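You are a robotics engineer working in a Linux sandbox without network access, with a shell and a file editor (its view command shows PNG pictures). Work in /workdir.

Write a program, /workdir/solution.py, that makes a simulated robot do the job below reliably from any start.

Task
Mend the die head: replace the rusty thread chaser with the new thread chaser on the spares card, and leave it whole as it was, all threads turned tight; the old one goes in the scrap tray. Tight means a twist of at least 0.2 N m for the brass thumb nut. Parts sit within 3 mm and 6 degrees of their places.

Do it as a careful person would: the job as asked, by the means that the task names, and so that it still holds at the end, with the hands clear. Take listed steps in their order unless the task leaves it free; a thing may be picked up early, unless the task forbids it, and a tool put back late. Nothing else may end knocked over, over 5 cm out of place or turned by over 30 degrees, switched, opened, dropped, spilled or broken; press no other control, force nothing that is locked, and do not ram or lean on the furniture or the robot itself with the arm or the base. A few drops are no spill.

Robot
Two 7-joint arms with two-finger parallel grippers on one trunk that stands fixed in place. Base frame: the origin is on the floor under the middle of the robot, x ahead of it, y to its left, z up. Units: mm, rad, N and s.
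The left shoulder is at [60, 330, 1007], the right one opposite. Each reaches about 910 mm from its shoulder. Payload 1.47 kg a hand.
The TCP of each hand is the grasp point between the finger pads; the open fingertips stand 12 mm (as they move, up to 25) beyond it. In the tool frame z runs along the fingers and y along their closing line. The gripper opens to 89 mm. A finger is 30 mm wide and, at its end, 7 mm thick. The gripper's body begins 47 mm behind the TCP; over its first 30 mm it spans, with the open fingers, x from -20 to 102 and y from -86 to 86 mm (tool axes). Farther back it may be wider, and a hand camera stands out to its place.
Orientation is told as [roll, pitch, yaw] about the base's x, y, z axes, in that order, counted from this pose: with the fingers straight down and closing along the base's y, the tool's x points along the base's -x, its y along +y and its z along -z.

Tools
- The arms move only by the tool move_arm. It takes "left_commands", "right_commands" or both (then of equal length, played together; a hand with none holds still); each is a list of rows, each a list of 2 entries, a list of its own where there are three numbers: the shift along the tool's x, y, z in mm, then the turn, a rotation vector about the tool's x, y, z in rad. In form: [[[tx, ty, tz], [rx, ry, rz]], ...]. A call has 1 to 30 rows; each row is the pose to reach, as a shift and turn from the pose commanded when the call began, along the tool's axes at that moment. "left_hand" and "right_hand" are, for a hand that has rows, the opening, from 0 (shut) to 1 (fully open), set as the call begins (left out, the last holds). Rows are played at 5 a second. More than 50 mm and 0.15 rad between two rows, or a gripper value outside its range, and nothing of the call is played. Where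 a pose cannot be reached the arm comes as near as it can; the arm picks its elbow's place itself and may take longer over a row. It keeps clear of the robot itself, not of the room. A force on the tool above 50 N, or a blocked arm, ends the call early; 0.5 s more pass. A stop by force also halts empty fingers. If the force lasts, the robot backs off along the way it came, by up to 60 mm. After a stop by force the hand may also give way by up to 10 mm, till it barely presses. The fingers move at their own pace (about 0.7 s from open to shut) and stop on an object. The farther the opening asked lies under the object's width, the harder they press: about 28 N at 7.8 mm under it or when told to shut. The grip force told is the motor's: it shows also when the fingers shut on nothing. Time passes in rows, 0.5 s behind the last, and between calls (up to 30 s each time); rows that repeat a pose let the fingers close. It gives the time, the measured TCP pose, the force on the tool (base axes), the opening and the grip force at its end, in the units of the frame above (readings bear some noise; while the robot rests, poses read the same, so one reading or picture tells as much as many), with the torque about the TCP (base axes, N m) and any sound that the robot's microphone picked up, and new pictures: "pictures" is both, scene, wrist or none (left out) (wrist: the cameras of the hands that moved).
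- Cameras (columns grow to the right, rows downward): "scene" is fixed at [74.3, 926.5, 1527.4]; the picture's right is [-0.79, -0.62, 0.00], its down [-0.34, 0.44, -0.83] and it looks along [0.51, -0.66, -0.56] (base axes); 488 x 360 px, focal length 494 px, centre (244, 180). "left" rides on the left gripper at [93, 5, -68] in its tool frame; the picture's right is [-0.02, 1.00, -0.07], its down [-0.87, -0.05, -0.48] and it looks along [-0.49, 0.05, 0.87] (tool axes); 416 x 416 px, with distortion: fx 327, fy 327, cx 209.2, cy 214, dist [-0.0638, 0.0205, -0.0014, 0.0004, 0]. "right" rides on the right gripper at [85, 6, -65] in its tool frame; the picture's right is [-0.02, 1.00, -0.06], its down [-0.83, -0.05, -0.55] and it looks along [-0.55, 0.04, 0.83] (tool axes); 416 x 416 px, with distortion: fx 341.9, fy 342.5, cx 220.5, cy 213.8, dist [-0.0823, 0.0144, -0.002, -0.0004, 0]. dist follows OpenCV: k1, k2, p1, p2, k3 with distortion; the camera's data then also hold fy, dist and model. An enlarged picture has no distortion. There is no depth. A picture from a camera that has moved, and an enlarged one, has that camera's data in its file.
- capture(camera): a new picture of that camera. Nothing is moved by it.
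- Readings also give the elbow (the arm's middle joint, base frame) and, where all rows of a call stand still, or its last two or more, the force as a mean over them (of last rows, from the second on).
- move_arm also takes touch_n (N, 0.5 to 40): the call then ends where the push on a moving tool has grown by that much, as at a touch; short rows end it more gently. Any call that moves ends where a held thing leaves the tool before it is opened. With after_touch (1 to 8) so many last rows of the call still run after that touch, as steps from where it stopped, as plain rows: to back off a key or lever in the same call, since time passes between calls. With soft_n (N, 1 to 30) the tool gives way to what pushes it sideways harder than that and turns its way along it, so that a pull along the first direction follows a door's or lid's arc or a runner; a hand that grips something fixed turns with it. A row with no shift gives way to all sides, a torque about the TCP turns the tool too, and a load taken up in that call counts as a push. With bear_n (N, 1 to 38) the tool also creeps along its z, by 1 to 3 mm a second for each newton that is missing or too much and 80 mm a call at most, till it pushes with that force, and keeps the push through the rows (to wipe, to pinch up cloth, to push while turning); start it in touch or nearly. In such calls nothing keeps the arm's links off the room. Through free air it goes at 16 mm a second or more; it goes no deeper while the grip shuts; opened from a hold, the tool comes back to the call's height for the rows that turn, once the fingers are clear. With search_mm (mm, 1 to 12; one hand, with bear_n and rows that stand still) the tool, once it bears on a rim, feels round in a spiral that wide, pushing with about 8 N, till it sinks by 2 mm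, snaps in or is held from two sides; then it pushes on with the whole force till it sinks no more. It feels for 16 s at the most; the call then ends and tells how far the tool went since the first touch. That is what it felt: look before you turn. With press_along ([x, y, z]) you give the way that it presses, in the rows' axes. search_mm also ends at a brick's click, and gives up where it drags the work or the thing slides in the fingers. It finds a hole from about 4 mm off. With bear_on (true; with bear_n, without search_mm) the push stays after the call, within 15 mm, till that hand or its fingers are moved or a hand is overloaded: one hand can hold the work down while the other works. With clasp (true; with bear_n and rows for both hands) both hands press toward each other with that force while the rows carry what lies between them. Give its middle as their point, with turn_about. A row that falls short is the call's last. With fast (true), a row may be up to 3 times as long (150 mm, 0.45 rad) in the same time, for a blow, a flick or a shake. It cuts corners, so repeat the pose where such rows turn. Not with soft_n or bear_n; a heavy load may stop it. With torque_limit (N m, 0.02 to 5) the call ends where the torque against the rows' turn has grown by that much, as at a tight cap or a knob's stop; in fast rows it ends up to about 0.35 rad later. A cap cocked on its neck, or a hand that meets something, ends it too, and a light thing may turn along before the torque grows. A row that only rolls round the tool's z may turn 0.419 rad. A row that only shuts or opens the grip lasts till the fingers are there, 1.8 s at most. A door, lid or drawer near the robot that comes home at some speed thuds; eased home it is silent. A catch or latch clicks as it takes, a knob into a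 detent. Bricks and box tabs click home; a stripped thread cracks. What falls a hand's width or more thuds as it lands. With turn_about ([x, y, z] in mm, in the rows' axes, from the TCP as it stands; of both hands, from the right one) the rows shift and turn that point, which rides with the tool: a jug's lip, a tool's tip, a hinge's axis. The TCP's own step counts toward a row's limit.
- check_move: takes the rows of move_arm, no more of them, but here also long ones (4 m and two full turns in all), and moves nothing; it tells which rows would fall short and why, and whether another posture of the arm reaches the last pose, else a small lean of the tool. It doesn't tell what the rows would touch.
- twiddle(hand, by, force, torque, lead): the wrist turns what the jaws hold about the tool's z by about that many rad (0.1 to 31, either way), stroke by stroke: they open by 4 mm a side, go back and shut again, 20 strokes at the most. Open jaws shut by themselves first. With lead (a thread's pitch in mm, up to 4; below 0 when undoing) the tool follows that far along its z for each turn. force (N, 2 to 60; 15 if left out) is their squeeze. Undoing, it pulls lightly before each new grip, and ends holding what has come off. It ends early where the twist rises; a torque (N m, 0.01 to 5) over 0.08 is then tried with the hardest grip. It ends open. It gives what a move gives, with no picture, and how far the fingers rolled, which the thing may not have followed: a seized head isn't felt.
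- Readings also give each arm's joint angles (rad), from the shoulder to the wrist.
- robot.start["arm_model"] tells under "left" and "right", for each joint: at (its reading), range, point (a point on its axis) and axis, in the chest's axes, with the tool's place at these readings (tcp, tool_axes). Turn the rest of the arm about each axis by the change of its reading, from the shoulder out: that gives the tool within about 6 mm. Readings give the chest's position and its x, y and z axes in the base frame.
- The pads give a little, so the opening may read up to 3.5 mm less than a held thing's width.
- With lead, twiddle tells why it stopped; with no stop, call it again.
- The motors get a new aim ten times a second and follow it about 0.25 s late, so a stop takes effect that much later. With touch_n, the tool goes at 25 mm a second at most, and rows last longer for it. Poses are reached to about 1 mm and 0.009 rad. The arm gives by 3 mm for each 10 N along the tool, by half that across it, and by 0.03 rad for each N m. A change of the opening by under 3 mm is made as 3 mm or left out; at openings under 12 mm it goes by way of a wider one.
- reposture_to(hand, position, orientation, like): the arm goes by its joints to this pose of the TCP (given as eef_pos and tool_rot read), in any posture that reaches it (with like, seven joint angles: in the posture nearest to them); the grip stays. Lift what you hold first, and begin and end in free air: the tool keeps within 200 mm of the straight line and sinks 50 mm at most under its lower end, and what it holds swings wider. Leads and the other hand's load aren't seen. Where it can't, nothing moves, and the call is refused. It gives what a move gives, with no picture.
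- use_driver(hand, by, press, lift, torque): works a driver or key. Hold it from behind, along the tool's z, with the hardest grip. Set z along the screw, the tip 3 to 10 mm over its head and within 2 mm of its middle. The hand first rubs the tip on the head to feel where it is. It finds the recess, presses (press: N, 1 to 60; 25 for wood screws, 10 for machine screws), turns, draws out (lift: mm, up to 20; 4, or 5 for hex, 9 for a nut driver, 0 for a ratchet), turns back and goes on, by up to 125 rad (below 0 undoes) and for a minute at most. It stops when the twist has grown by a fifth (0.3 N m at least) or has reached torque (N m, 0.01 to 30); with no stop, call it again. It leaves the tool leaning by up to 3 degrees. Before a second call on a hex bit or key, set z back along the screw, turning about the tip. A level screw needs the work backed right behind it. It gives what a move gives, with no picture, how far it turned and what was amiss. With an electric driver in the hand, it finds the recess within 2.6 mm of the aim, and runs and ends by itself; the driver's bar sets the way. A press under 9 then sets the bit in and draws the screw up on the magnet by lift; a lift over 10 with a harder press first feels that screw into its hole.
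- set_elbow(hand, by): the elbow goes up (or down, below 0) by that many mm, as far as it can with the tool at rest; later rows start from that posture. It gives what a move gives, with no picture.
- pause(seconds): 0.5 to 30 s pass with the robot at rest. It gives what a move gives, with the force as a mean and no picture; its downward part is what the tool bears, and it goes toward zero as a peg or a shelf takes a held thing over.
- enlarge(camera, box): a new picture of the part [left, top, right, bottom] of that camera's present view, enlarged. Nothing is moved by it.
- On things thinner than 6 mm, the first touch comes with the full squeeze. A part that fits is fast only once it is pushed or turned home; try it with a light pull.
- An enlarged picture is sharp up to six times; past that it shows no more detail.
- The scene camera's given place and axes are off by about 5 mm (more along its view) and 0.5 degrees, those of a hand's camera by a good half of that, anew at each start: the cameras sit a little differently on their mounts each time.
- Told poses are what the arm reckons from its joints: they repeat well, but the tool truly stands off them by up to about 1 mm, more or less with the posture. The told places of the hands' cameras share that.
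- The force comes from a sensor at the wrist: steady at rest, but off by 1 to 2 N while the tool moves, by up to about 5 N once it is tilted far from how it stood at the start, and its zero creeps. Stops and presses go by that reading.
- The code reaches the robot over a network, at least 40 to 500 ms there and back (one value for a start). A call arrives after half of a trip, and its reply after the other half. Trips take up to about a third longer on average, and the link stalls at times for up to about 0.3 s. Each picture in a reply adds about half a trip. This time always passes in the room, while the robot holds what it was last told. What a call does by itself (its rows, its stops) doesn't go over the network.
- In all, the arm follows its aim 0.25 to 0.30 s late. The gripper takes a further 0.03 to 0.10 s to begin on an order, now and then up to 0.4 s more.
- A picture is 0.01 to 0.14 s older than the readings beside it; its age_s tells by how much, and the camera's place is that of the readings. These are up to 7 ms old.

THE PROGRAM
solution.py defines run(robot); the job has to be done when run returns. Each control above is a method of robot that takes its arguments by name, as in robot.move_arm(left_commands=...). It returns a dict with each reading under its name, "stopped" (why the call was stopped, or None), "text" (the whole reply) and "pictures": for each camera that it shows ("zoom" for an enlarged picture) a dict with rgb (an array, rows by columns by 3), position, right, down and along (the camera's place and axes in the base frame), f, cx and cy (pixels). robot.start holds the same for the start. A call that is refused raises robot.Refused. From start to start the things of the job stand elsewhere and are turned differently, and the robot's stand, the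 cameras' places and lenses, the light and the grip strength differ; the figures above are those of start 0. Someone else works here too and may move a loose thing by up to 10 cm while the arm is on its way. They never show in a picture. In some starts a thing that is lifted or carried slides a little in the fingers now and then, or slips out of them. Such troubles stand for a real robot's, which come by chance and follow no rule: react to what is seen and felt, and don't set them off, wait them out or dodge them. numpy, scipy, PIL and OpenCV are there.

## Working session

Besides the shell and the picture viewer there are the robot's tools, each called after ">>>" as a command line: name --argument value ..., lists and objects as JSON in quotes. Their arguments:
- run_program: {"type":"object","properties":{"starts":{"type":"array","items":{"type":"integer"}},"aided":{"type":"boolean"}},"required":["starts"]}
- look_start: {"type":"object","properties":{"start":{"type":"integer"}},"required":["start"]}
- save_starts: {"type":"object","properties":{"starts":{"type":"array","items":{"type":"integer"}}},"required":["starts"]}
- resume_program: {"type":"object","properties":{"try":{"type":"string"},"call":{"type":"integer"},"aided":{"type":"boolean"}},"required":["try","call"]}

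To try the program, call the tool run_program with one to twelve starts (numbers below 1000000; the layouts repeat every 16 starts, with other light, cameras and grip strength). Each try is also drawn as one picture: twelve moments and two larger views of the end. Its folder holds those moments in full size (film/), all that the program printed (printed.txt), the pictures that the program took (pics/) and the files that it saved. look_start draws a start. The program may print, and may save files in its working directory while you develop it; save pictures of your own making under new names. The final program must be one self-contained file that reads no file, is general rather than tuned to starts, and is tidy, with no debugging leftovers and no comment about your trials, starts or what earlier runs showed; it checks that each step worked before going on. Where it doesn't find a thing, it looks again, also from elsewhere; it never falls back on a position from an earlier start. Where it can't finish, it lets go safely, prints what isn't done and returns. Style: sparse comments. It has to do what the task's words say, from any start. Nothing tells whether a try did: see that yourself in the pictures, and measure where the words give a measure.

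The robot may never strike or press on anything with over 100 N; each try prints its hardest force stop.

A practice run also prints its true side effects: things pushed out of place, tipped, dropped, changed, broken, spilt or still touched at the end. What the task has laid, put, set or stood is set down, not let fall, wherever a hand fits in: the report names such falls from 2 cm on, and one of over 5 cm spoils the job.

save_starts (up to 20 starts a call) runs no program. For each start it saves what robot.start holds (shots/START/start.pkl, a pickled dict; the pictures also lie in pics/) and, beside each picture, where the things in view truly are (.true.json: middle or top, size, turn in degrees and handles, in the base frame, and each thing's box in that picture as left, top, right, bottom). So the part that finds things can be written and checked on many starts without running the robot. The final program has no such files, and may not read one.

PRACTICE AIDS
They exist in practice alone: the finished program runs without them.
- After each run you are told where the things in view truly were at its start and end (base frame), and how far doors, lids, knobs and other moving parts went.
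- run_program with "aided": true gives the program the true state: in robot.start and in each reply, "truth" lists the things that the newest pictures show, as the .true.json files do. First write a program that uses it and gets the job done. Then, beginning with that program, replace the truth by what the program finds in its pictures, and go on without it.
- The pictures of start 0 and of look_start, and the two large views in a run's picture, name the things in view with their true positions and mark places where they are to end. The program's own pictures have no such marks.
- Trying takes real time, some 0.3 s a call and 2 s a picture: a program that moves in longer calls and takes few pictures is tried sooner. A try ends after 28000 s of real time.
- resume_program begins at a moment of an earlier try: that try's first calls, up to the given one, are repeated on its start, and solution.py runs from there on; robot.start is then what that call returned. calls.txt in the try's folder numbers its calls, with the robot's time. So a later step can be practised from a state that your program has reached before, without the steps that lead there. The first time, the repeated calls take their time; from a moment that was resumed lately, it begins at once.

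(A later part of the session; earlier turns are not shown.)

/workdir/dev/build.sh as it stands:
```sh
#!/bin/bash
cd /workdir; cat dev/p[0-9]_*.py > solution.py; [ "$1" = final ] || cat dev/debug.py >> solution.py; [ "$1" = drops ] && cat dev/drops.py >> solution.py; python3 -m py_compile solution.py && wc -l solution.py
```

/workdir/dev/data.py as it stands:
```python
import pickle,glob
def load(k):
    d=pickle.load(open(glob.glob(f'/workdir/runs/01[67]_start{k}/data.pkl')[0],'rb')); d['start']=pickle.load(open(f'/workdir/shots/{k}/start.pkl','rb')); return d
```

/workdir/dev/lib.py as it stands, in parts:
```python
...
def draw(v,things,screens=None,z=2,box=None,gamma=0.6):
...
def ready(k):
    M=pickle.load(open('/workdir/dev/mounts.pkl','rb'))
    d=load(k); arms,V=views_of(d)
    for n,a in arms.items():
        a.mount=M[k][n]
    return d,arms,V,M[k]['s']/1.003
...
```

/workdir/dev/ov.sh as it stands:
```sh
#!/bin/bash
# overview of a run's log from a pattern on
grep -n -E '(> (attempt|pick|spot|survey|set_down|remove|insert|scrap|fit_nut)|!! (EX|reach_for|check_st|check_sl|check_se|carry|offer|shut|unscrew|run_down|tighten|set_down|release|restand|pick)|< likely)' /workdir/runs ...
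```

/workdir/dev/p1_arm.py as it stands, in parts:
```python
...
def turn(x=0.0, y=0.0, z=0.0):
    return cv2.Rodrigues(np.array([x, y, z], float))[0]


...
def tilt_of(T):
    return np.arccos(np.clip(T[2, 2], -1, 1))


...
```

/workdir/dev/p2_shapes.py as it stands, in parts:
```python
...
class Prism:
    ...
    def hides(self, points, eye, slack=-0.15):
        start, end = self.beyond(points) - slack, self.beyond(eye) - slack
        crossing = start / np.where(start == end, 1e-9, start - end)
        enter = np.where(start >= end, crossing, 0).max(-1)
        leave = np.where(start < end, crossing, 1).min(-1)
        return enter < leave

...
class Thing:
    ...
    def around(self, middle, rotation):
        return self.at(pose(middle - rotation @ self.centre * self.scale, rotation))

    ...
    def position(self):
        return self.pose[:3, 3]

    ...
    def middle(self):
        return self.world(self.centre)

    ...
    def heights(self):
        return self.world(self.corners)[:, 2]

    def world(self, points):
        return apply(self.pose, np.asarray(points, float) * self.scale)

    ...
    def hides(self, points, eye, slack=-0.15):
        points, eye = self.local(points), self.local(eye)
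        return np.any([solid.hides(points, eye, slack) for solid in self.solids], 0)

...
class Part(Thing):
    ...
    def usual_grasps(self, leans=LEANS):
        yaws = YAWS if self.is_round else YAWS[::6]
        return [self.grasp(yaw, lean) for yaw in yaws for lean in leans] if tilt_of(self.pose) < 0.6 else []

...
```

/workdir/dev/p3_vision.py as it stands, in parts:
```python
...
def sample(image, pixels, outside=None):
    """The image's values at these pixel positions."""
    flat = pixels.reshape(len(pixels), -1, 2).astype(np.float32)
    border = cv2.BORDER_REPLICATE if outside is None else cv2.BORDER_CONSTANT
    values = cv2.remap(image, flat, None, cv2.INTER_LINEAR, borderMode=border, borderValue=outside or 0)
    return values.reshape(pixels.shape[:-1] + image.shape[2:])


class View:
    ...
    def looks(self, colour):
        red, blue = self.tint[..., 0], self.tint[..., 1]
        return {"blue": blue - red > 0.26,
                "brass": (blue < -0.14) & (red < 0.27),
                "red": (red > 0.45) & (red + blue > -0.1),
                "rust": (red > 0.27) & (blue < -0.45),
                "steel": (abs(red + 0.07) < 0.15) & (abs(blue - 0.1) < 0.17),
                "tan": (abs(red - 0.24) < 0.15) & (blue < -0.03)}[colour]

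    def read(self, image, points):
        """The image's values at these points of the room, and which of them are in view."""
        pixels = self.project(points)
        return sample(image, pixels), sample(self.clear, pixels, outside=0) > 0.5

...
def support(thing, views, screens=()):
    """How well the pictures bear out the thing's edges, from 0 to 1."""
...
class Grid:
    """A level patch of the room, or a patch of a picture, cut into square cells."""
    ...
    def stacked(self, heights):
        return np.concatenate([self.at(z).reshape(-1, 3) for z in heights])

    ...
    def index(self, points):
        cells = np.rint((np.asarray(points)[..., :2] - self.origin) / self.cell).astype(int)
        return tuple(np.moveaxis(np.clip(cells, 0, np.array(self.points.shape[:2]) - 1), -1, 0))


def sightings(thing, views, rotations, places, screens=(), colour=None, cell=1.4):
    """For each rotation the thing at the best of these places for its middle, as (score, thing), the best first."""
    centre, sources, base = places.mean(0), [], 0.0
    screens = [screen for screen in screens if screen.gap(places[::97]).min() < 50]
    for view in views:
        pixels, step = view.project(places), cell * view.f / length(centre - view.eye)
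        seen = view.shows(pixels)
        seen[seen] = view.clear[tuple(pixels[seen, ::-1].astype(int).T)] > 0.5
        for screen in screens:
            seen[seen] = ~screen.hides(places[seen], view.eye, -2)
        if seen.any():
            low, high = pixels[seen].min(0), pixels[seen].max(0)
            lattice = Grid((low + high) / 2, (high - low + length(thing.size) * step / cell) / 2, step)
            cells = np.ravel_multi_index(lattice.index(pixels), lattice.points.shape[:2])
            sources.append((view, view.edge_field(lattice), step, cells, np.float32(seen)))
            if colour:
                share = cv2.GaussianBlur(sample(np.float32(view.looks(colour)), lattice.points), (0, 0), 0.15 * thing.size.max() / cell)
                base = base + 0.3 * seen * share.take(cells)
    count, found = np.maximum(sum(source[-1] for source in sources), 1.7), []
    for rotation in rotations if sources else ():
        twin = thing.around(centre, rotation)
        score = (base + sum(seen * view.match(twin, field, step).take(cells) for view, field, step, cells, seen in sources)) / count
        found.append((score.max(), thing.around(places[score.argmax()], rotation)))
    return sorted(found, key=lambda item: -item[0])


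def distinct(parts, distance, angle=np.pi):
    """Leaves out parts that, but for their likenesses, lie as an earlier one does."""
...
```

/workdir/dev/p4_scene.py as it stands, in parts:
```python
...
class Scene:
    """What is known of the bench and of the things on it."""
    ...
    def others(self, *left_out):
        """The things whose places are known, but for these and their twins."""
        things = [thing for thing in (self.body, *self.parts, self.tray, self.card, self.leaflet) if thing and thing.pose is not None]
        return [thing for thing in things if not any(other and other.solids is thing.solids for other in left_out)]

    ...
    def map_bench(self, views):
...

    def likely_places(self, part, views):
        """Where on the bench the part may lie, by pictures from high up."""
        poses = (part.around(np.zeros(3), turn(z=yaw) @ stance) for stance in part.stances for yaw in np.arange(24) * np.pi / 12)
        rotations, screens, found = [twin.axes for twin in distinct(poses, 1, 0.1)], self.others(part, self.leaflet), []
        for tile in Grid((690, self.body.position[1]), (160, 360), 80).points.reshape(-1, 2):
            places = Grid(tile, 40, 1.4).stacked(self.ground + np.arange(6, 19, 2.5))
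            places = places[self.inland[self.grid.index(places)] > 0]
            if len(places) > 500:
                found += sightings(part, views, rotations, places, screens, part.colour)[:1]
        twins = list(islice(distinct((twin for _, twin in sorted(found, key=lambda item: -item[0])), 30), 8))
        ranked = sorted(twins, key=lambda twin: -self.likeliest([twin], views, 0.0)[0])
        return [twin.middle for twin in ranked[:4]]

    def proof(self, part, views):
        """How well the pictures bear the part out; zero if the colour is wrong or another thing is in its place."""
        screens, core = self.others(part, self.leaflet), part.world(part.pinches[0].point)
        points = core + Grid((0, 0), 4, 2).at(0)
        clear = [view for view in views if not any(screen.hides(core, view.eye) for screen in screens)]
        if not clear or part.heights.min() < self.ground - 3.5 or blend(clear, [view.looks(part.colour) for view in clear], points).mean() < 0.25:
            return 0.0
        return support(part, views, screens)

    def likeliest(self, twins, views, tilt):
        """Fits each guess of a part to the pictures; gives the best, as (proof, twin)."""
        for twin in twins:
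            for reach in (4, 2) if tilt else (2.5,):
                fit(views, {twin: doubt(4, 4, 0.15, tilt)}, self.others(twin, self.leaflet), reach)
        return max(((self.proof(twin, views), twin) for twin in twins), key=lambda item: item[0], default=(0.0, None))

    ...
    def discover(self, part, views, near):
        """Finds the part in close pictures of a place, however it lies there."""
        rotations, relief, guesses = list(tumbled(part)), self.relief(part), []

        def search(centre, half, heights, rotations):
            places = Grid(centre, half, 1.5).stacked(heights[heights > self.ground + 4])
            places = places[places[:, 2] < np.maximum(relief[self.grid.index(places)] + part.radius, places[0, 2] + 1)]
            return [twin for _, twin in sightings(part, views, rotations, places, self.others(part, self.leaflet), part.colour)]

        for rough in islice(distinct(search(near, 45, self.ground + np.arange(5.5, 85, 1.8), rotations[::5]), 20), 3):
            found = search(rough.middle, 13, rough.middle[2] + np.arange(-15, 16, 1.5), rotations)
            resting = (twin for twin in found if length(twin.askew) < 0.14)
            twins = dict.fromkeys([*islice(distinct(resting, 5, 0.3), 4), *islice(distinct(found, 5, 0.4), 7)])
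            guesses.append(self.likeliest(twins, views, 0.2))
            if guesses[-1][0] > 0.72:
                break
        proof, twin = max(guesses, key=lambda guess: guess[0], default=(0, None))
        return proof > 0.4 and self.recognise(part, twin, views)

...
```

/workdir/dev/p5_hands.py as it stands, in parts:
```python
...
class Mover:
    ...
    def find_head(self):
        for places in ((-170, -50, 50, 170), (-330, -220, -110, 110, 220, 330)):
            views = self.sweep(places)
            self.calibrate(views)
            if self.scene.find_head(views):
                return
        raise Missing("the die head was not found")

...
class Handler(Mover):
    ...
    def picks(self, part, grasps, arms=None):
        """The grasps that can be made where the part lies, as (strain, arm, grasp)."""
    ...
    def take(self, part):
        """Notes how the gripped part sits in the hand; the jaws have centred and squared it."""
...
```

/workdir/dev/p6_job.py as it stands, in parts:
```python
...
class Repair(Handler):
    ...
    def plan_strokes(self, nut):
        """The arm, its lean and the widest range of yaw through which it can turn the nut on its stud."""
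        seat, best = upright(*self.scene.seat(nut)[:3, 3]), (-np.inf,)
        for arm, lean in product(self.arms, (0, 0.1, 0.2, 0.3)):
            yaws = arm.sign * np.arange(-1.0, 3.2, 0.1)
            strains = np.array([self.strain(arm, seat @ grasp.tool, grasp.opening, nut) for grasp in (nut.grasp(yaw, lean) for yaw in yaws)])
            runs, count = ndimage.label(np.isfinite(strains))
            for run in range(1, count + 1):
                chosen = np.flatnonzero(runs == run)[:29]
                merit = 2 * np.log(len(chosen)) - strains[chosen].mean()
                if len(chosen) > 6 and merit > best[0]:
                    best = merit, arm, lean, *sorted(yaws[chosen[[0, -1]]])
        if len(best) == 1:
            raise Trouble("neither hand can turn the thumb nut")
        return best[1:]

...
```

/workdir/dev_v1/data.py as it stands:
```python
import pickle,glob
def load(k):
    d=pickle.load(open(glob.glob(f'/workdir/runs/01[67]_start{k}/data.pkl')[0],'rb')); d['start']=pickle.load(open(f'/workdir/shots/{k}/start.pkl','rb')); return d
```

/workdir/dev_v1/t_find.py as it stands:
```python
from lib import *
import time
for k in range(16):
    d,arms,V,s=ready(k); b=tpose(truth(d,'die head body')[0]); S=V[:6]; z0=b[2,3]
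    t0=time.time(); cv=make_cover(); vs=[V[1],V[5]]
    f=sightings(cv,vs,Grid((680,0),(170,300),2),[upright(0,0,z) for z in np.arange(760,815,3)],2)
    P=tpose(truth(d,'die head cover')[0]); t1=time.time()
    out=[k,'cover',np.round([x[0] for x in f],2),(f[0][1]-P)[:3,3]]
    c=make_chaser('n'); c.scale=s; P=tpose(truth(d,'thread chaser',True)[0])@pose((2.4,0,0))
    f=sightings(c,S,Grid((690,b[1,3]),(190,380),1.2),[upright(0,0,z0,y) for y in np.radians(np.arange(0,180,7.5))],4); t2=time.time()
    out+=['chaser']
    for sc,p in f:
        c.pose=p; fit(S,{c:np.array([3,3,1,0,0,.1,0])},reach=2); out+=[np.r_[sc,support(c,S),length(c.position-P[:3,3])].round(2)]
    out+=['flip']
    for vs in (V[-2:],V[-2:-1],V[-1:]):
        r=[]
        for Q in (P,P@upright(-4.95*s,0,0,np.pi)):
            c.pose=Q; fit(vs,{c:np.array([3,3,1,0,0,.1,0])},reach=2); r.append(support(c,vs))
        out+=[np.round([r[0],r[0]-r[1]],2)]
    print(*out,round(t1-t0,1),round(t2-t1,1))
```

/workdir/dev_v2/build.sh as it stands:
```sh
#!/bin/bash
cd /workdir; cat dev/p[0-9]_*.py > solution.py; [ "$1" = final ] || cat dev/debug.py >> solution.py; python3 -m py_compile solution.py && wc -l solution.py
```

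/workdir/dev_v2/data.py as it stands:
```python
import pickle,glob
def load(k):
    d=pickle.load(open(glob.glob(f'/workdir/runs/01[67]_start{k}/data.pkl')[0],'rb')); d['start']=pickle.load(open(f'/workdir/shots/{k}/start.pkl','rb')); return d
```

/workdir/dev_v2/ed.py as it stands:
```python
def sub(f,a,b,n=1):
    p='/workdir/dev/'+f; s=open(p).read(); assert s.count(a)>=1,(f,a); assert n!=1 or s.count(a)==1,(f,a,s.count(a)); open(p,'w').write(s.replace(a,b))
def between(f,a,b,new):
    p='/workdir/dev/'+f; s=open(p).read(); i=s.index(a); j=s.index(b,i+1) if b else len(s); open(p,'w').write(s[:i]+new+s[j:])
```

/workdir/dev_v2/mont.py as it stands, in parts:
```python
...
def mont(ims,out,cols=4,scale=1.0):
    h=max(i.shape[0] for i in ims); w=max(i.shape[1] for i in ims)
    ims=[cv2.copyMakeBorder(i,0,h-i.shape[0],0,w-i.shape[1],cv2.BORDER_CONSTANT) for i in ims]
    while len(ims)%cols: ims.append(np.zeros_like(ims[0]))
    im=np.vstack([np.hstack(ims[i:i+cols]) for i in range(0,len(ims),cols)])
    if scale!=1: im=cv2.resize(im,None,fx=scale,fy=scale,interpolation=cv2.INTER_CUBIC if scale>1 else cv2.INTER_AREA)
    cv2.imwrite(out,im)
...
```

```bash
cd /workdir/dev; export OMP_NUM_THREADS=1; cat > e1.py <<'E'
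from ed import *
between('p4_scene.py','    def proof(self','    def likeliest','''    def proof(self, part, views):
        """How well the pictures bear the part out; zero if the colour is wrong or another thing is in its place."""
        screens, core = self.others(part, self.leaflet), part.world(0.7 * part.rims + 0.3 * part.centre)
        shown = []
        for view in views:
            coloured, seen = view.read(np.float32(view.looks(part.colour)), core)
            shown.append(coloured[seen & ~np.any([screen.hides(core, view.eye) for screen in screens], 0)])
        if max(map(len, shown)) < 0.4 * len(core) or np.concatenate(shown).mean() < 0.25 or part.heights.min() < self.ground - 3.5:
            return 0.0
        return support(part, views, screens)

''')
sub('p3_vision.py','''"red": (red > 0.45) & (red + blue > -0.1),''','''"red": red > 0.45,''')
sub('p3_vision.py','''def sightings(thing, views, rotations, places, screens=(), colour=None, cell=1.4):''','''def sightings(thing, views, rotations, places, screens=(), colour=None, floor=0.0, cell=1.4):''')
sub('p3_vision.py','''                share = cv2.GaussianBlur(sample(np.float32(view.looks(colour)), lattice.points), (0, 0), 0.15 * thing.size.max() / cell)
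                base = base + 0.3 * seen * share.take(cells)''','''                coloured = sample(np.float32(view.looks(colour)), lattice.points)
                near, round_about = (cv2.GaussianBlur(coloured, (0, 0), k * thing.size.max() / cell) for k in (0.15, 0.6))
                base = base + seen * (0.4 * near - 0.3 * round_about).take(cells)''')
sub('p3_vision.py','''        found.append((score.max(), thing.around''','''        score[places[:, 2] < floor + twin.middle[2] - twin.heights.min() - 2] = -1
        found.append((score.max(), thing.around''')
between('p4_scene.py','    def likely_places','    def proof','''    def search(self, part, views, rotations, places):
        return sightings(part, views, rotations, places, self.others(part, self.leaflet), part.colour, self.ground)

    def likely_places(self, part, views):
        """Where on the bench the part may lie, by pictures from high up."""
        poses = (part.around(np.zeros(3), turn(z=yaw) @ stance) for stance in part.stances for yaw in np.arange(24) * np.pi / 12)
        rotations, scores = [twin.axes for twin in distinct(poses, 1, 0.1)], {}
        for tile in Grid((690, self.body.position[1]), (160, 360), 80).points.reshape(-1, 2):
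            places = Grid(tile, 40, 1.4).stacked(self.ground + np.arange(6, 19, 2.5))
            places = places[self.inland[self.grid.index(places)] > 0]
            if len(places) > 500:
                scores.update((twin, score) for score, twin in self.search(part, views, rotations, places)[:1])
        twins = list(islice(distinct(sorted(scores, key=scores.get, reverse=True), 30), 10))
        ranked = sorted(twins, key=lambda twin: -scores[twin] - self.likeliest([twin], views, 0.0)[0])
        return [twin.middle for twin in ranked[:4]]

''')
sub('p4_scene.py','''            return [twin for _, twin in sightings(part, views, rotations, places, self.others(part, self.leaflet), part.colour)]''','''            return [twin for _, twin in self.search(part, views, rotations, places)]''')
sub('p4_scene.py','def search(centre, half','def scan(centre, half')
sub('p4_scene.py','distinct(search(near','distinct(scan(near')
sub('p4_scene.py','found = search(rough','found = scan(rough')
sub('p6_job.py','''            runs, count = ndimage.label(np.isfinite(strains))
''','''            runs, count = ndimage.label(np.isfinite(strains))
            handy = any(self.picks(nut, nut.usual_grasps([lean]), [arm]))
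''')
sub('p6_job.py','merit = 2 * np.log(len(chosen)) - strains','merit = 2 * np.log(len(chosen)) + 1.5 * handy - strains')
E
python3 e1.py; cat t_find.py t_disc.py | head -70; ./ov.sh 023_start7 150 | sed -n '5,200p' | grep -v -E 'set_down|attempt|carry|offer'
```

```text
from lib import *
import time
ims=[]
for k in map(int,sys.argv[1:]):
    d,arms,V,s=ready(k); b=tpose(truth(d,'die head body')[0]); S=V[:6]
    t0=time.time(); sc=Scene(); ok=sc.find_head([V[i] for i in (1,2,4,5)]); t1=time.time()
    out=[k,ok,(sc.body.position-b[:3,3]),round(np.degrees(wrap(2*(heading(sc.body.pose)-heading(b)))/2),1),round(sc.body.scale-s,3)]
    sc.map_bench(S); t2=time.time()
    t=truth(d,'thread chaser',True)[0]; P=tpose(t)@pose((2.4,0,0))
    L=sc.likely_places(sc.spare,S); t3=time.time()
    out+=['cand',np.round([length(p-t['centre']) for p in L])]
    ok=sc.discover(sc.spare,V[-2:],L[0]+[15,-10,0]); t4=time.time()
    if ok: E=inverse(P)@sc.spare.pose; out+=[E[:3,3],rotvec(E[:3,:3]),round(sc.proof(sc.spare,V[-2:]),2)]
    out+=['tray',(sc.tray.position-truth(d,'scrap tray')[0]['centre'])[:2],sc.tray.size[:2].round()]
    print(*out,np.round([t1-t0,t2-t1,t3-t2,t4-t3]),flush=True)
from lib import *
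rng=np.random.default_rng(int(sys.argv[1]))
_l=Scene.likeliest
def l(self,tw,views,tilt):
    d0=[length(t.middle-g.middle) for t in tw]; r=_l(self,tw,views,tilt)
    if tilt==0.2: print('   ',' '.join(f"{a:.0f}>{length(t.middle-g.middle):.0f}:{self.proof(t,views):.2f}" for a,t in zip(d0,tw)))
    return r
Scene.likeliest=l
for k in map(int,sys.argv[1:]):
    d,arms,V,s=ready(k); sc=Scene(); h=sc.head(); h.pose=tpose(truth(d,'die head body')[0]); h.scale=s; sc.set_head(h)
    t=truth(d,'thread chaser',True)[0]; g=sc.spare.at(tpose(t)@pose((2.4,0,0))); vs=V[-2:]
    ok=sc.discover(sc.spare,vs,g.middle+np.r_[rng.uniform(-30,30,2),0]); out=[k,ok]
    if ok: E=inverse(g.pose)@sc.spare.pose; out+=[E[:3,3],rotvec(E[:3,:3]),round(sc.proof(sc.spare,vs),2)]
    print(*out,flush=True)
98: > remove nut@[643.0 -1.0 792.3 y102.3 t0.0]
186: !! EXERCISE nut [ -17. -115.   42.]
211: > spot nut@[634.7 -154.3 778.8 y140.0 t0.4] [ 634.73 -154.3   790.54] (0.00,1.10,2.20)
234: > remove nut@[636.6 -138.2 742.6 y-79.6 t43.1]
238: > pick nut@[636.6 -138.2 742.6 y-79.6 t43.1] (right,G[-6.7 0.0 31.7 y-0.0 t153.0]w26.9h5.9,[630.0 -238.0 736.6 y-19.6 t0.0])
278: > remove nut@[660.0 -77.0 789.8 y-77.5 t0.0]
398: > remove cover@[651.4 -38.6 783.4 y102.5 t0.0]
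401: > pick cover@[651.4 -38.6 783.4 y102.5 t0.0] (left,G[0.0 0.0 31.8 y-30.0 t180.0]w38.9h6.0,[630.0 90.0 736.6 y42.5 t0.0])
422: !! EXERCISE cover [-14.  91.  72.]
425: !! restand ('the cover slipped out of the fingers')
448: > spot cover@[636.6 51.8 807.9 y60.7 t0.0] [636.61  51.74 816.73] (0.00,1.10,2.20)
490: > remove cover@[634.8 50.4 757.3 y67.9 t23.3]
494: > pick cover@[634.8 50.4 757.3 y67.9 t23.3] (left,G[-0.6 0.0 32.9 y-0.0 t173.1]w38.9h6.0,[630.0 90.0 736.9 y7.9 t0.0])
556: > scrap rusty ch@[666.7 -15.5 762.4 y57.3 t0.0]
558: > pick rusty ch@[666.7 -15.5 762.4 y57.3 t0.0] (left,G[0.0 0.0 38.2 y-0.0 t180.0]w11.6h6.0,[617.3 254.8 740.3 y27.3 t0.0])
580: !! EXERCISE rusty ch [-19. 213.  38.]
605: > spot rusty ch@[632.0 173.8 774.4 y36.4 t0.0] [629.99 172.27 785.1 ] (0.00,1.10,2.20)
668: > scrap rusty ch@[595.3 160.7 744.5 y-29.2 t90.0]
670: > pick rusty ch@[595.3 160.7 744.5 y-29.2 t90.0] (left,G[-2.5 -22.4 4.4 y90.0 t90.0]w34.1h2.8,[607.2 246.1 745.8 y-59.2 t90.0])
708: > insert new ch@[691.5 -237.9 737.0 y-123.6 t0.0]
711: > pick new ch@[691.5 -237.9 737.0 y-123.6 t0.0] (right,G[-2.5 -0.0 36.8 y90.0 t180.0]w34.1h6.0,[591.8 -191.1 737.0 y-153.6 t0.0])
751: > pick new ch@[591.8 -189.8 736.8 y-154.0 t0.0] (right,G[0.0 0.0 38.2 y180.0 t180.0]w11.6h6.0,[666.4 -15.4 762.6 y57.4 t0.0])
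773: !! EXERCISE new ch [-14. -49.  71.]
798: > spot new ch@[636.6 -87.1 808.6 y118.4 t1.1] [637.78 -89.29 819.28] (0.00,1.10,2.20)
819: > survey
841: < likely_places ([567.78 -97.94 743.24],[ 577.93 -315.48  754.82],[650.6  -92.91 742.78],[608.63   3.66 746.83]) cpu 17.1
842: > spot new ch@[636.6 -87.1 808.6 y118.4 t1.1] [567.78 -97.94 743.24] (0.00,1.10,2.20)
891: > insert new ch@[561.0 -107.0 743.1 y-26.4 t90.0]
894: > pick new ch@[561.0 -107.0 743.1 y-26.4 t90.0] (left,G[-19.9 -20.3 10.7 y117.0 t90.0]w21.4h3.8,[717.3 72.6 750.9 y-86.4 t90.0])
936: > pick new ch@[716.8 72.8 751.8 y-85.8 t90.0] (right,G[-13.3 0.0 40.5 y-0.0 t144.0]w11.6h3.2,[722.5 64.2 736.6 y4.2 t0.0])
969: !! restand ('the new ch slipped out of the fingers')
992: > spot new ch@[722.1 64.3 743.6 y4.0 t0.9] [719.64  64.14 754.25] (0.00,1.10,2.20)
1023: > insert new ch@[722.0 73.9 744.0 y18.2 t90.0]
1026: > pick new ch@[722.0 73.9 744.0 y18.2 t90.0] (left,G[-5.1 22.5 10.7 y9.0 t90.0]w21.4h5.7,[720.9 141.0 742.6 y-71.8 t90.0])
1065: > pick new ch@[720.7 141.6 743.1 y-71.3 t90.0] (right,G[-2.5 20.0 32.5 y-90.0 t153.0]w34.1h2.6,[707.2 144.3 737.1 y108.7 t0.0])
1106: > pick new ch@[706.4 143.6 737.0 y109.7 t0.0] (left,G[0.0 0.0 38.2 y-0.0 t180.0]w11.6h6.0,[666.3 -15.3 762.7 y57.4 t0.0])
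1188: > insert cover@[631.0 90.2 737.5 y8.2 t0.0]
1190: > pick cover@[631.0 90.2 737.5 y8.2 t0.0] (left,G[0.0 0.0 31.8 y-30.0 t180.0]w38.9h6.0,[651.0 -39.3 784.0 y102.4 t0.0])
1213: !! EXERCISE cover [-1. 10. 72.]
1239: > spot cover@[649.3 -30.3 808.8 y95.4 t0.6] [649.34 -30.35 817.62] (0.00,1.10,2.20)
1280: > insert cover@[646.6 -11.7 795.4 y83.9 t13.7]
1282: > pick cover@[646.6 -11.7 795.4 y83.9 t13.7] (right,G[1.2 0.7 33.9 y-150.0 t165.7]w38.9h6.0,[651.2 -39.1 784.0 y102.4 t0.0])
1376: > fit_nut nut@[629.4 -238.4 737.7 y-18.7 t0.0]
1380: > pick nut@[629.4 -238.4 737.7 y-18.7 t0.0] (right,G[0.0 0.0 39.6 y-0.0 t180.0]w26.9h6.0,[642.8 -1.0 789.8 y-78.7 t0.0])
1540: > fit_nut nut@[630.3 -121.9 738.5 y159.1 t0.0]
1544: > pick nut@[630.3 -121.9 738.5 y159.1 t0.0] (right,G[0.0 0.0 39.6 y120.0 t180.0]w26.9h6.0,[659.6 -77.2 789.9 y-140.9 t0.0])
```

```bash
cd /workdir/dev; export OMP_NUM_THREADS=1; (timeout 570 python3 t_find.py 0 1 2 3 4 5 6 7 > /tmp/a.txt 2>&1 &  timeout 570 python3 t_find.py 8 9 10 11 12 13 14 15 > /tmp/b.txt 2>&1; wait); cat /tmp/a.txt /tmp/b.txt; sed -n '950,969p' ../runs/023_start7/log.txt | cut -c1-220
```

```text
0 True [ 0.53 -0.31  0.67] 0.4 -0.001 cand [  4.  96. 187. 428.] [-59.18  28.25  10.01] [-0.1   0.08 -1.64] 0.76 tray [-0.45 -1.41] [104. 122.] [ 9.  1. 17. 12.]
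1 True [ 2.16 -1.11 -2.4 ] 0.3 0.011 cand [  2. 426. 255. 228.] [-1.61  0.24 -0.15] [0.   0.   0.01] 0.75 tray [ 0.48 -1.88] [132. 113.] [ 5.  1. 15.  8.]
2 True [-0.24  0.6  -0.04] -0.2 -0.0 cand [  1. 278. 284. 439.] [0.38 1.21 0.02] [-0. -0.  0.] 0.85 tray [1.53 0.01] [127. 102.] [ 3.  1. 15.  8.]
3 True [ 0.75  0.97 -0.43] 0.1 0.003 cand [  2. 142.  86. 246.] [-0.5  -0.75  2.29] [ 0. -0. -0.] 0.85 tray [-1.28  0.27] [108. 122.] [10.  1. 13.  7.]
4 True [ 0.22  0.28 -1.14] 0.6 0.01 cand [  5. 145. 224. 140.] [-0.11 -0.82  1.19] [0.   0.   0.01] 0.82 tray [-0.5 -1.5] [112. 124.] [ 3.  1. 17. 18.]
5 True [ 3.08 -0.92 -1.33] -0.3 0.013 cand [  2. 105. 322. 236.] [-1.23  0.02 -0.95] [-0.  0.  0.] 0.78 tray [ 2.85 -0.23] [128. 105.] [ 7.  1. 16.  8.]
6 True [-0.76  0.45 -0.08] -0.3 -0.002 cand [  7. 129. 202. 126.] [-0.04 -0.37 -0.46] [ 0. -0. -0.] 0.85 tray [-1.8  0.4] [123. 106.] [ 4.  1. 17.  8.]
7 True [1.24 0.39 1.21] 0.3 0.002 cand [  1. 251. 253. 251.] [-0.01 -0.44  0.63] [-0.   -0.    0.01] 0.85 tray [0.39 0.81] [121. 100.] [ 5.  1. 17. 20.]
8 True [-0.02 -0.26  0.83] -0.1 -0.0 cand [  5. 168. 174. 217.] [0.42 0.1  1.35] [-0.   -0.    0.01] 0.85 tray [-0.61  0.89] [109. 118.] [ 6.  1. 15.  8.]
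9 True [ 0.02 -0.13 -0.57] -0.0 -0.001 cand [  5. 177. 418. 233.] [-0.14  0.22 -0.32] [-0.   -0.   -0.01] 0.85 tray [-1.83  0.2 ] [136. 104.] [ 3.  1. 16.  8.]
10 True [ 1.   -0.14 -0.94] 0.1 0.003 cand [ 70.   3. 174. 101.] [-0.42  1.45 -0.24] [-0.  0. -0.] 0.93 tray [ 0.96 -0.39] [106. 118.] [ 9.  1. 20.  8.]
11 True [ 1.44 -0.52 -0.67] -0.0 0.009 cand [  1. 277.  61. 127.] [ 0.38 -0.45 -0.39] [ 0.  0. -0.] 0.89 tray [-0.86 -1.39] [125. 101.] [ 4.  1. 16.  8.]
12 True [ 0.54 -0.63  0.86] 0.1 0.001 cand [  1.  62. 232.  98.] [-1.12  0.05  1.16] [ 0.   -0.   -0.01] 0.84 tray [-0.43 -0.83] [103. 125.] [ 6.  1. 18.  8.]
13 True [0.59 0.91 0.45] 0.2 0.002 cand [  1. 136. 127. 160.] [-0.66 -0.52 -0.17] [ 0. -0.  0.] 0.87 tray [-1.19 -1.3 ] [123. 104.] [ 3.  1. 14.  8.]
14 True [ 1.68 -0.13 -3.84] 1.2 0.016 cand [188.   2. 124. 322.] tray [0.79 0.08] [117. 110.] [ 8.  1. 17.  0.]
15 True [-1.38 -1.16  1.54] 0.4 -0.005 cand [  1.  55. 178. 319.] [ 0.72 -0.3  -0.28] [-0.   -0.    0.01] 0.85 tray [-1.75 -2.63] [126. 103.] [ 8.  1. 15.  8.]
             956 r 15 [719.0 31.3 766.1 y-86.3 t126.0] e [ 0.7 -0.4  0.7] F [-0.1 -0.8  0.4] M 0.01 w 19.1 j [-0.2  1.5  1.1] {'touch_n': 5}  
             957 r 3 [718.3 31.6 765.2 y-86.3 t126.0] e [ 0.4 -0.4  0.2] F [-0.1 -0.8  0.3] M 0.0 w 19.1 j [-0.2  1.5  1.1] {'touch_n': 5}  
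           958 r 1 [718.2 31.7 765.2 y-86.3 t126.0] e [-0.1 -0.  -0.2] F [-0.1 -0.9  0.5] M 0.01 w 11.5 j [-0.2  1.5  1.1]   
           > take new thread chaser@[715.8 72.1 752.1 y-86.4 t90.0]
             look 94
           960 r 5 [718.0 31.7 782.9 y-86.3 t126.0] e [-0.3 -0.  -0.5] F [ 0.  -0.9 -0.6] M 0.0 w 11.5 j [-0.2  1.5  1.1] {'touch_n': 25}  
         > carry [722.5 64.2 736.6 y4.2 t0.0]
           961 r 1 [718.2 31.3 796.5 y-86.3 t126.1] e [-0.1 -0.4 -0.6] F [-0.1 -0.9 -0.7] M 0.0 w 11.5 j [-0.2  1.5  1.1]   
           966 r 18 [709.5 63.5 808.2 y4.2 t144.0] e [ 0.4  0.3 -0.1] F [-0.3 -0.8 -0.3] M 0.06 w 11.5 j [0.3 1.  0.5]   
         > check_slide
           look 95
           support new thread chaser@[722.6 64.1 767.9 y4.0 t0.9] s0.996 (v95) 0.87
           support new thread chaser@[722.2 64.1 767.6 y4.0 t1.2] s0.996 (v95) 0.86
           support new thread chaser@[721.0 64.0 767.3 y4.0 t3.0] s0.996 (v95) 0.81
           support new thread chaser@[721.3 64.0 761.0 y4.0 t2.2] s0.996 (v95) 0.64
         > set_down [722.5 64.2 736.6 y4.2 t0.0]
           967 r 1 [709.6 63.3 804.3 y4.2 t144.0] e [ 0.5  0.1 -0.5] F [-0.2 -0.7 -0.4] M 0.06 w 11.5 j [0.3 1.  0.5]   
           968 r 13 [708.7 63.5 783.8 y4.2 t144.0] e [0. 0. 0.] F [-0.2 -1.   0.2] M 0.08 w 0.0 j [0.3 1.  0.5] {'touch_n': 3.5} row 5 (right hand): the held thing left the tool; the commanded  
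           !! set_down Trouble('the new thread chaser slipped out of the fingers')
         !! restand Trouble('the new thread chaser slipped out of the fingers')
```

```bash
cd /workdir/dev; export OMP_NUM_THREADS=1; cat > t_a.py <<'E'
from lib import *
ims=[]
k=0
d,arms,V,s=ready(k); S=V[:6]; sc=Scene(); sc.find_head([V[i] for i in (1,2,4,5)]); sc.map_bench(S)
L=sc.likely_places(sc.spare,S)
_p=Scene.proof
def p2(s,p,v):
    r=_p(s,p,v); print('proof',p.middle.round(1),round(np.degrees(tilt_of(p.pose))),round(r,2)) if r>0.5 else 0; return r
Scene.proof=p2
sc.discover(sc.spare,V[-2:],L[0]+[15,-10,0])
ims=[draw(v,[sc.spare],[sc.spare,*sc.others(sc.spare,sc.leaflet),v.fingers]) for v in V[-2:]]
mont(ims,'/workdir/pics/m.png',2,0.75)
E
python3 t_a.py
```

```text
proof [714.3 -47.1 748. ] 0 0.68
proof [720.2 -49.3 747.8] 16 0.53
proof [718.6 -45.  749.3] 7 0.57
proof [775.1 -61.9 765.7] 100 0.62
proof [777.4 -70.9 758.4] 7 0.76
proof [774.7 -65.8 758.1] 47 0.61
proof [772.8 -59.5 761.6] 47 0.59
proof [778.7 -72.5 751.4] 32 0.51
proof [772.5 -63.3 761.8] 74 0.57
proof [777.3 -70.9 758.6] 7 0.76
proof [777.3 -71.3 758.5] 172 0.75
proof [777.3 -66.  758.4] 173 0.72
proof [777.2 -66.  758.5] 7 0.75
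proof [777.3 -71.3 758.5] 172 0.75
proof [777.4 -70.1 758.3] 173 0.67
proof [777.3 -70.2 758.5] 7 0.7
```

View /workdir/pics/m.png

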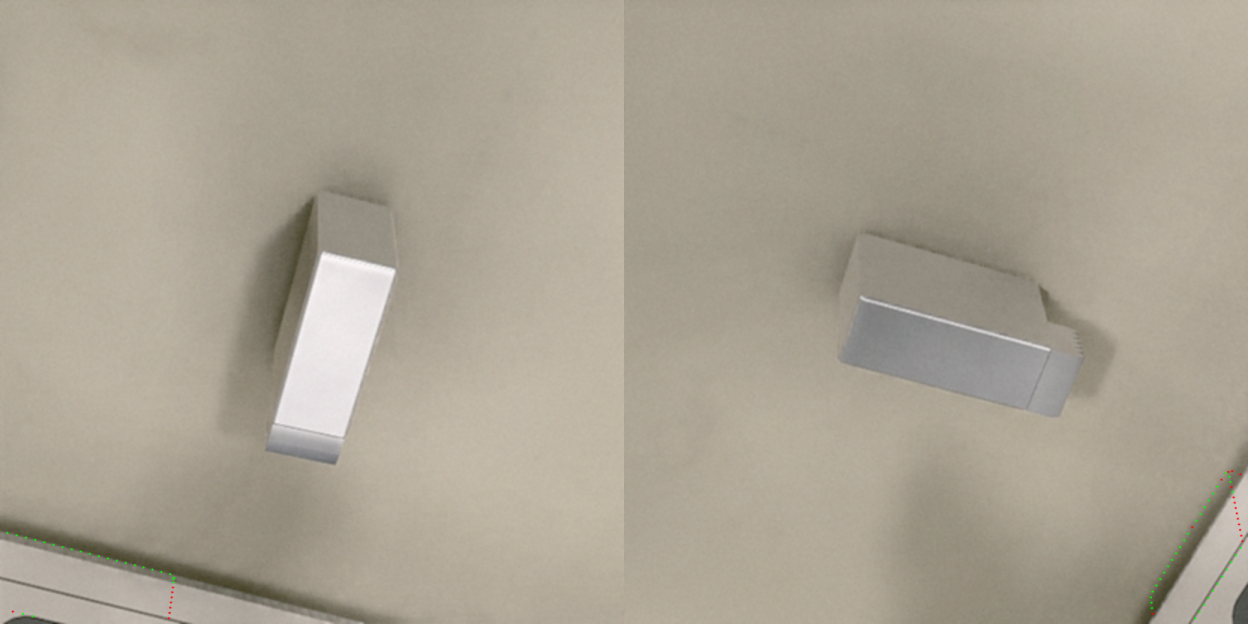

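```bash
cd /workdir/dev; export OMP_NUM_THREADS=1; cat > e1.py <<'E'
from ed import *
between('p4_scene.py','    def proof(self','    def likeliest','''    def proof(self, part, views):
        """How well the pictures bear the part out; zero if too little of it shows, or in the wrong colour."""
        core, shown = part.world(0.7 * part.rims + 0.3 * part.centre), []
        for view in views:
            coloured, seen = view.read(np.float32(view.looks(part.colour)), core)
            shown.append(coloured[seen & ~np.any([thing.hides(core, view.eye) for thing in self.others(part)], 0)])
        if sum(len(points) > 0.45 * len(core) for points in shown) < min(2, len(views) - 1) or not any(map(len, shown)):
            return 0.0
        if np.concatenate(shown).mean() < 0.25 or part.heights.min() < self.ground - 3.5:
            return 0.0
        return support(part, views, self.others(part, self.leaflet))

''')
E
python3 e1.py; python3 t_find.py 0; ./build.sh drops
```

```text
0 True [ 0.53 -0.31  0.67] 0.4 -0.001 cand [  4.  96. 187. 428.] [-0.2   0.61 -0.7 ] [-0. -0.  0.] 0.81 tray [-0.45 -1.41] [104. 122.] [ 9.  1. 17. 17.]
1837 solution.py
```

>>> run_program --starts '[9,11,12,13,14,15]'

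```text
start 9: the program ran to its end; ended at 1574 s after 780 calls; force stops 0; side effects: none; picture: runs/024_start9/film.png
truly, at the start (base frame, mm): die head body middle [676.0, -2.0, 777.0], turned -160.0 degrees; thread chaser middle [652.0, 8.0, 783.0], turned 155.0 degrees; thread chaser middle [676.0, -233.0, 757.0], turned -156.0 degrees; die head cover middle [676.0, -3.0, 802.0], turned -160.0 degrees; brass thumb nut middle [712.0, 11.0, 811.0], turned -160.0 degrees; brass thumb nut middle [639.0, -16.0, 812.0], turned 123.0 degrees; scrap tray top [672.0, 239.0, 751.0], turned 18.0 degrees; spares card middle [616.0, -165.0, 750.0], turned -69.0 degrees; scrap tray middle [672.0, 239.0, 759.0], turned 18.0 degrees
truly, at the end (base frame, mm): die head body middle [676.0, -2.0, 777.0], turned -160.0 degrees; thread chaser middle [652.0, 9.0, 783.0], turned 156.0 degrees; thread chaser middle [665.0, -25.0, 783.0], turned -115.0 degrees; thread chaser middle [699.0, -12.0, 783.0], turned -25.0 degrees; die head cover middle [676.0, -2.0, 802.0], turned -159.0 degrees; brass thumb nut middle [712.0, 12.0, 811.0], turned 145.0 degrees; brass thumb nut middle [639.0, -15.0, 811.0], turned -9.0 degrees; scrap tray top [672.0, 239.0, 751.0], turned 18.0 degrees; spares card middle [616.0, -165.0, 750.0], turned -69.0 degrees; scrap tray middle [672.0, 239.0, 759.0], turned 18.0 degrees
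EXERCISE drop thumb nut [-46. -71.  60.]
mishap: the thumb nut slipped out of the fingers
EXERCISE drop cover [-32.  62.  59.]
mishap: the cover slipped out of the fingers
EXERCISE drop rusty thread chaser [13. 96. 30.]
mishap: the rusty thread chaser slipped out of the fingers
EXERCISE drop new thread chaser [  10. -131.   37.]
mishap: the new thread chaser slipped out of the fingers
mishap: the thumb nut slipped out of the fingers
done: the die head is mended

start 11: the program ran to its end; ended at 435 s after 99 calls; force stops 0; side effects: none; picture: runs/024_start11/film.png
truly, at the start (base frame, mm): die head body middle [679.0, 16.0, 763.0], turned -75.0 degrees; thread chaser middle [592.0, -46.0, 744.0], turned -64.0 degrees; thread chaser middle [658.0, 28.0, 768.0], turned 150.0 degrees; die head cover middle [679.0, 16.0, 787.0], turned -75.0 degrees; brass thumb nut middle [670.0, 52.0, 797.0], turned 4.0 degrees; brass thumb nut middle [689.0, -21.0, 797.0], turned 33.0 degrees; scrap tray top [626.0, 230.0, 737.0], turned -103.0 degrees; scrap tray middle [626.0, 230.0, 745.0], turned -103.0 degrees; spares card middle [692.0, -143.0, 736.0], turned -111.0 degrees
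truly, at the end (base frame, mm): die head body middle [679.0, 16.0, 763.0], turned -75.0 degrees; thread chaser middle [592.0, -46.0, 744.0], turned -64.0 degrees; thread chaser middle [658.0, 28.0, 768.0], turned 150.0 degrees; die head cover middle [679.0, 16.0, 787.0], turned -75.0 degrees; brass thumb nut middle [670.0, 52.0, 797.0], turned 4.0 degrees; brass thumb nut middle [689.0, -21.0, 797.0], turned 33.0 degrees; scrap tray top [626.0, 230.0, 737.0], turned -103.0 degrees; scrap tray middle [626.0, 230.0, 745.0], turned -103.0 degrees; spares card middle [692.0, -143.0, 736.0], turned -111.0 degrees
stopped, as the new thread chaser was not found; not done: open the die head, scrap the rusty thread chaser, put in the new thread chaser, put the cover back, screw on the first thumb nut, screw on the second thumb nut

start 12: the program ran to its end; ended at 952 s after 480 calls; force stops 0; side effects: none; picture: runs/024_start12/film.png
truly, at the start (base frame, mm): die head body middle [660.0, 27.0, 759.0], turned -124.0 degrees; thread chaser middle [631.0, -85.0, 741.0], turned -54.0 degrees; die head cover middle [660.0, 27.0, 783.0], turned -124.0 degrees; brass thumb nut middle [681.0, 58.0, 793.0], turned -177.0 degrees; brass thumb nut middle [640.0, -4.0, 794.0], turned 165.0 degrees; rusty thread chaser middle [656.0, 51.0, 765.0], turned 101.0 degrees; scrap tray top [607.0, 179.0, 734.0], turned -59.0 degrees; scrap tray middle [607.0, 179.0, 742.0], turned -59.0 degrees; spares card middle [619.0, -159.0, 733.0], turned -95.0 degrees; leaflet middle [887.0, 50.0, 857.0], turned -93.0 degrees
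truly, at the end (base frame, mm): die head body middle [660.0, 27.0, 759.0], turned -124.0 degrees; thread chaser middle [631.0, -85.0, 741.0], turned -54.0 degrees; die head cover middle [660.0, 27.0, 783.0], turned -124.0 degrees; brass thumb nut middle [630.0, 289.0, 742.0], turned 149.0 degrees; brass thumb nut middle [567.0, 129.0, 742.0], turned 67.0 degrees; rusty thread chaser middle [655.0, 51.0, 765.0], turned 101.0 degrees; scrap tray top [601.0, 187.0, 734.0], turned -59.0 degrees; scrap tray middle [601.0, 187.0, 742.0], turned -59.0 degrees; spares card middle [619.0, -159.0, 733.0], turned -95.0 degrees
EXERCISE drop thumb nut [46. 87. 39.]
mishap: the thumb nut slipped out of the fingers
mishap: the thumb nut is no longer under the hand
EXERCISE drop thumb nut [30. 62. 70.]
mishap: the thumb nut slipped out of the fingers
mishap: neither hand can grip the thumb nut as it lies
mishap: neither hand can grip the thumb nut as it lies
mishap: neither hand can grip the thumb nut as it lies
mishap: neither hand can grip the thumb nut as it lies
mishap: neither hand can grip the thumb nut as it lies
mishap: neither hand can grip the thumb nut as it lies
mishap: neither hand can grip the thumb nut as it lies
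mishap: neither hand can grip the thumb nut as it lies
stopped, as too many mishaps; not done: open the die head, scrap the rusty thread chaser, put in the new thread chaser, put the cover back, screw on the first thumb nut, screw on the second thumb nut

start 13: the program ran to its end; ended at 1140 s after 686 calls; force stops 0; side effects: none; picture: runs/024_start13/film.png
truly, at the start (base frame, mm): die head body middle [713.0, -99.0, 770.0], turned -80.0 degrees; thread chaser middle [699.0, -119.0, 775.0], turned -125.0 degrees; thread chaser middle [599.0, -160.0, 751.0], turned 148.0 degrees; die head cover middle [714.0, -99.0, 794.0], turned -80.0 degrees; brass thumb nut middle [707.0, -62.0, 802.0], turned -80.0 degrees; brass thumb nut middle [720.0, -135.0, 803.0], turned 118.0 degrees; scrap tray top [687.0, 163.0, 745.0], turned -96.0 degrees; scrap tray middle [687.0, 163.0, 753.0], turned -96.0 degrees; spares card middle [710.0, -263.0, 744.0], turned -106.0 degrees
truly, at the end (base frame, mm): die head body middle [713.0, -99.0, 770.0], turned -80.0 degrees; thread chaser middle [699.0, -119.0, 775.0], turned -125.0 degrees; thread chaser middle [734.0, -113.0, 775.0], turned -35.0 degrees; die head cover middle [713.0, -98.0, 794.0], turned -81.0 degrees; brass thumb nut middle [707.0, -62.0, 802.0], turned 64.0 degrees; brass thumb nut middle [720.0, -136.0, 803.0], turned 48.0 degrees; rusty thread chaser middle [688.0, 163.0, 755.0], turned 26.0 degrees; scrap tray top [687.0, 163.0, 745.0], turned -96.0 degrees; spares card middle [710.0, -263.0, 744.0], turned -106.0 degrees; scrap tray middle [687.0, 163.0, 753.0], turned -96.0 degrees
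mishap: the scrap tray is not where it was
EXERCISE drop new thread chaser [15. 22. 57.]
mishap: the new thread chaser slipped out of the fingers
EXERCISE drop thumb nut [-38. -85.  39.]
mishap: the thumb nut slipped out of the fingers
done: the die head is mended

start 14: the program ran to its end; ended at 1467 s after 669 calls; force stops 0; side effects: none; picture: runs/024_start14/film.png
truly, at the start (base frame, mm): die head body middle [660.0, -109.0, 766.0], turned -64.0 degrees; thread chaser middle [591.0, 9.0, 747.0], turned -125.0 degrees; die head cover middle [660.0, -109.0, 790.0], turned -64.0 degrees; brass thumb nut middle [644.0, -76.0, 798.0], turned -64.0 degrees; brass thumb nut middle [677.0, -142.0, 800.0], turned 55.0 degrees; scrap tray top [684.0, 61.0, 741.0], turned -92.0 degrees; scrap tray middle [684.0, 61.0, 749.0], turned -92.0 degrees; spares card middle [635.0, -341.0, 740.0], turned -42.0 degrees
truly, at the end (base frame, mm): die head body middle [660.0, -109.0, 766.0], turned -64.0 degrees; thread chaser middle [652.0, -132.0, 771.0], turned -108.0 degrees; thread chaser middle [684.0, -117.0, 771.0], turned -19.0 degrees; die head cover middle [659.0, -109.0, 790.0], turned -64.0 degrees; brass thumb nut middle [644.0, -76.0, 798.0], turned -39.0 degrees; brass thumb nut middle [677.0, -142.0, 798.0], turned -69.0 degrees; rusty thread chaser middle [683.0, 60.0, 746.0], turned -153.0 degrees; scrap tray top [684.0, 61.0, 741.0], turned -92.0 degrees; spares card middle [635.0, -341.0, 740.0], turned -42.0 degrees
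EXERCISE drop rusty thread chaser [ 12. 105.  36.]
mishap: the rusty thread chaser slipped out of the fingers
EXERCISE drop thumb nut [ 18. -96.  30.]
mishap: the thumb nut slipped out of the fingers
mishap: the thumb nut is not where it was
done: the die head is mended

start 15: the program ran to its end; ended at 1813 s after 867 calls; force stops 0; side effects: none; picture: runs/024_start15/film.png
truly, at the start (base frame, mm): die head body middle [626.0, 136.0, 760.0], turned -118.0 degrees; thread chaser middle [812.0, -104.0, 741.0], turned -145.0 degrees; die head cover middle [626.0, 136.0, 784.0], turned -118.0 degrees; brass thumb nut middle [643.0, 168.0, 793.0], turned 19.0 degrees; brass thumb nut middle [609.0, 103.0, 792.0], turned -118.0 degrees; scrap tray top [618.0, 353.0, 735.0], turned -95.0 degrees; spares card middle [665.0, -92.0, 734.0], turned -44.0 degrees
truly, at the end (base frame, mm): die head body middle [625.0, 136.0, 760.0], turned -118.0 degrees; thread chaser middle [649.0, 143.0, 765.0], turned 17.0 degrees; thread chaser middle [618.0, 159.0, 765.0], turned 107.0 degrees; die head cover middle [625.0, 136.0, 784.0], turned -118.0 degrees; brass thumb nut middle [643.0, 169.0, 792.0], turned 157.0 degrees; brass thumb nut middle [608.0, 103.0, 792.0], turned -40.0 degrees; rusty thread chaser middle [621.0, 311.0, 745.0], turned 30.0 degrees; scrap tray top [618.0, 353.0, 735.0], turned -95.0 degrees; scrap tray middle [618.0, 353.0, 743.0], turned -95.0 degrees; spares card middle [665.0, -92.0, 734.0], turned -44.0 degrees
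EXERCISE drop thumb nut [11. 72. 62.]
mishap: the thumb nut slipped out of the fingers
mishap: the thumb nut slipped out of the fingers
EXERCISE drop rusty thread chaser [ -5. 202.  30.]
mishap: the rusty thread chaser slipped out of the fingers
EXERCISE drop new thread chaser [-8. 25. 56.]
mishap: the new thread chaser slipped out of the fingers
EXERCISE drop thumb nut [23. 53. 84.]
mishap: the thumb nut slipped out of the fingers
mishap: no grasp takes the thumb nut to its place
done: the die head is mended
```

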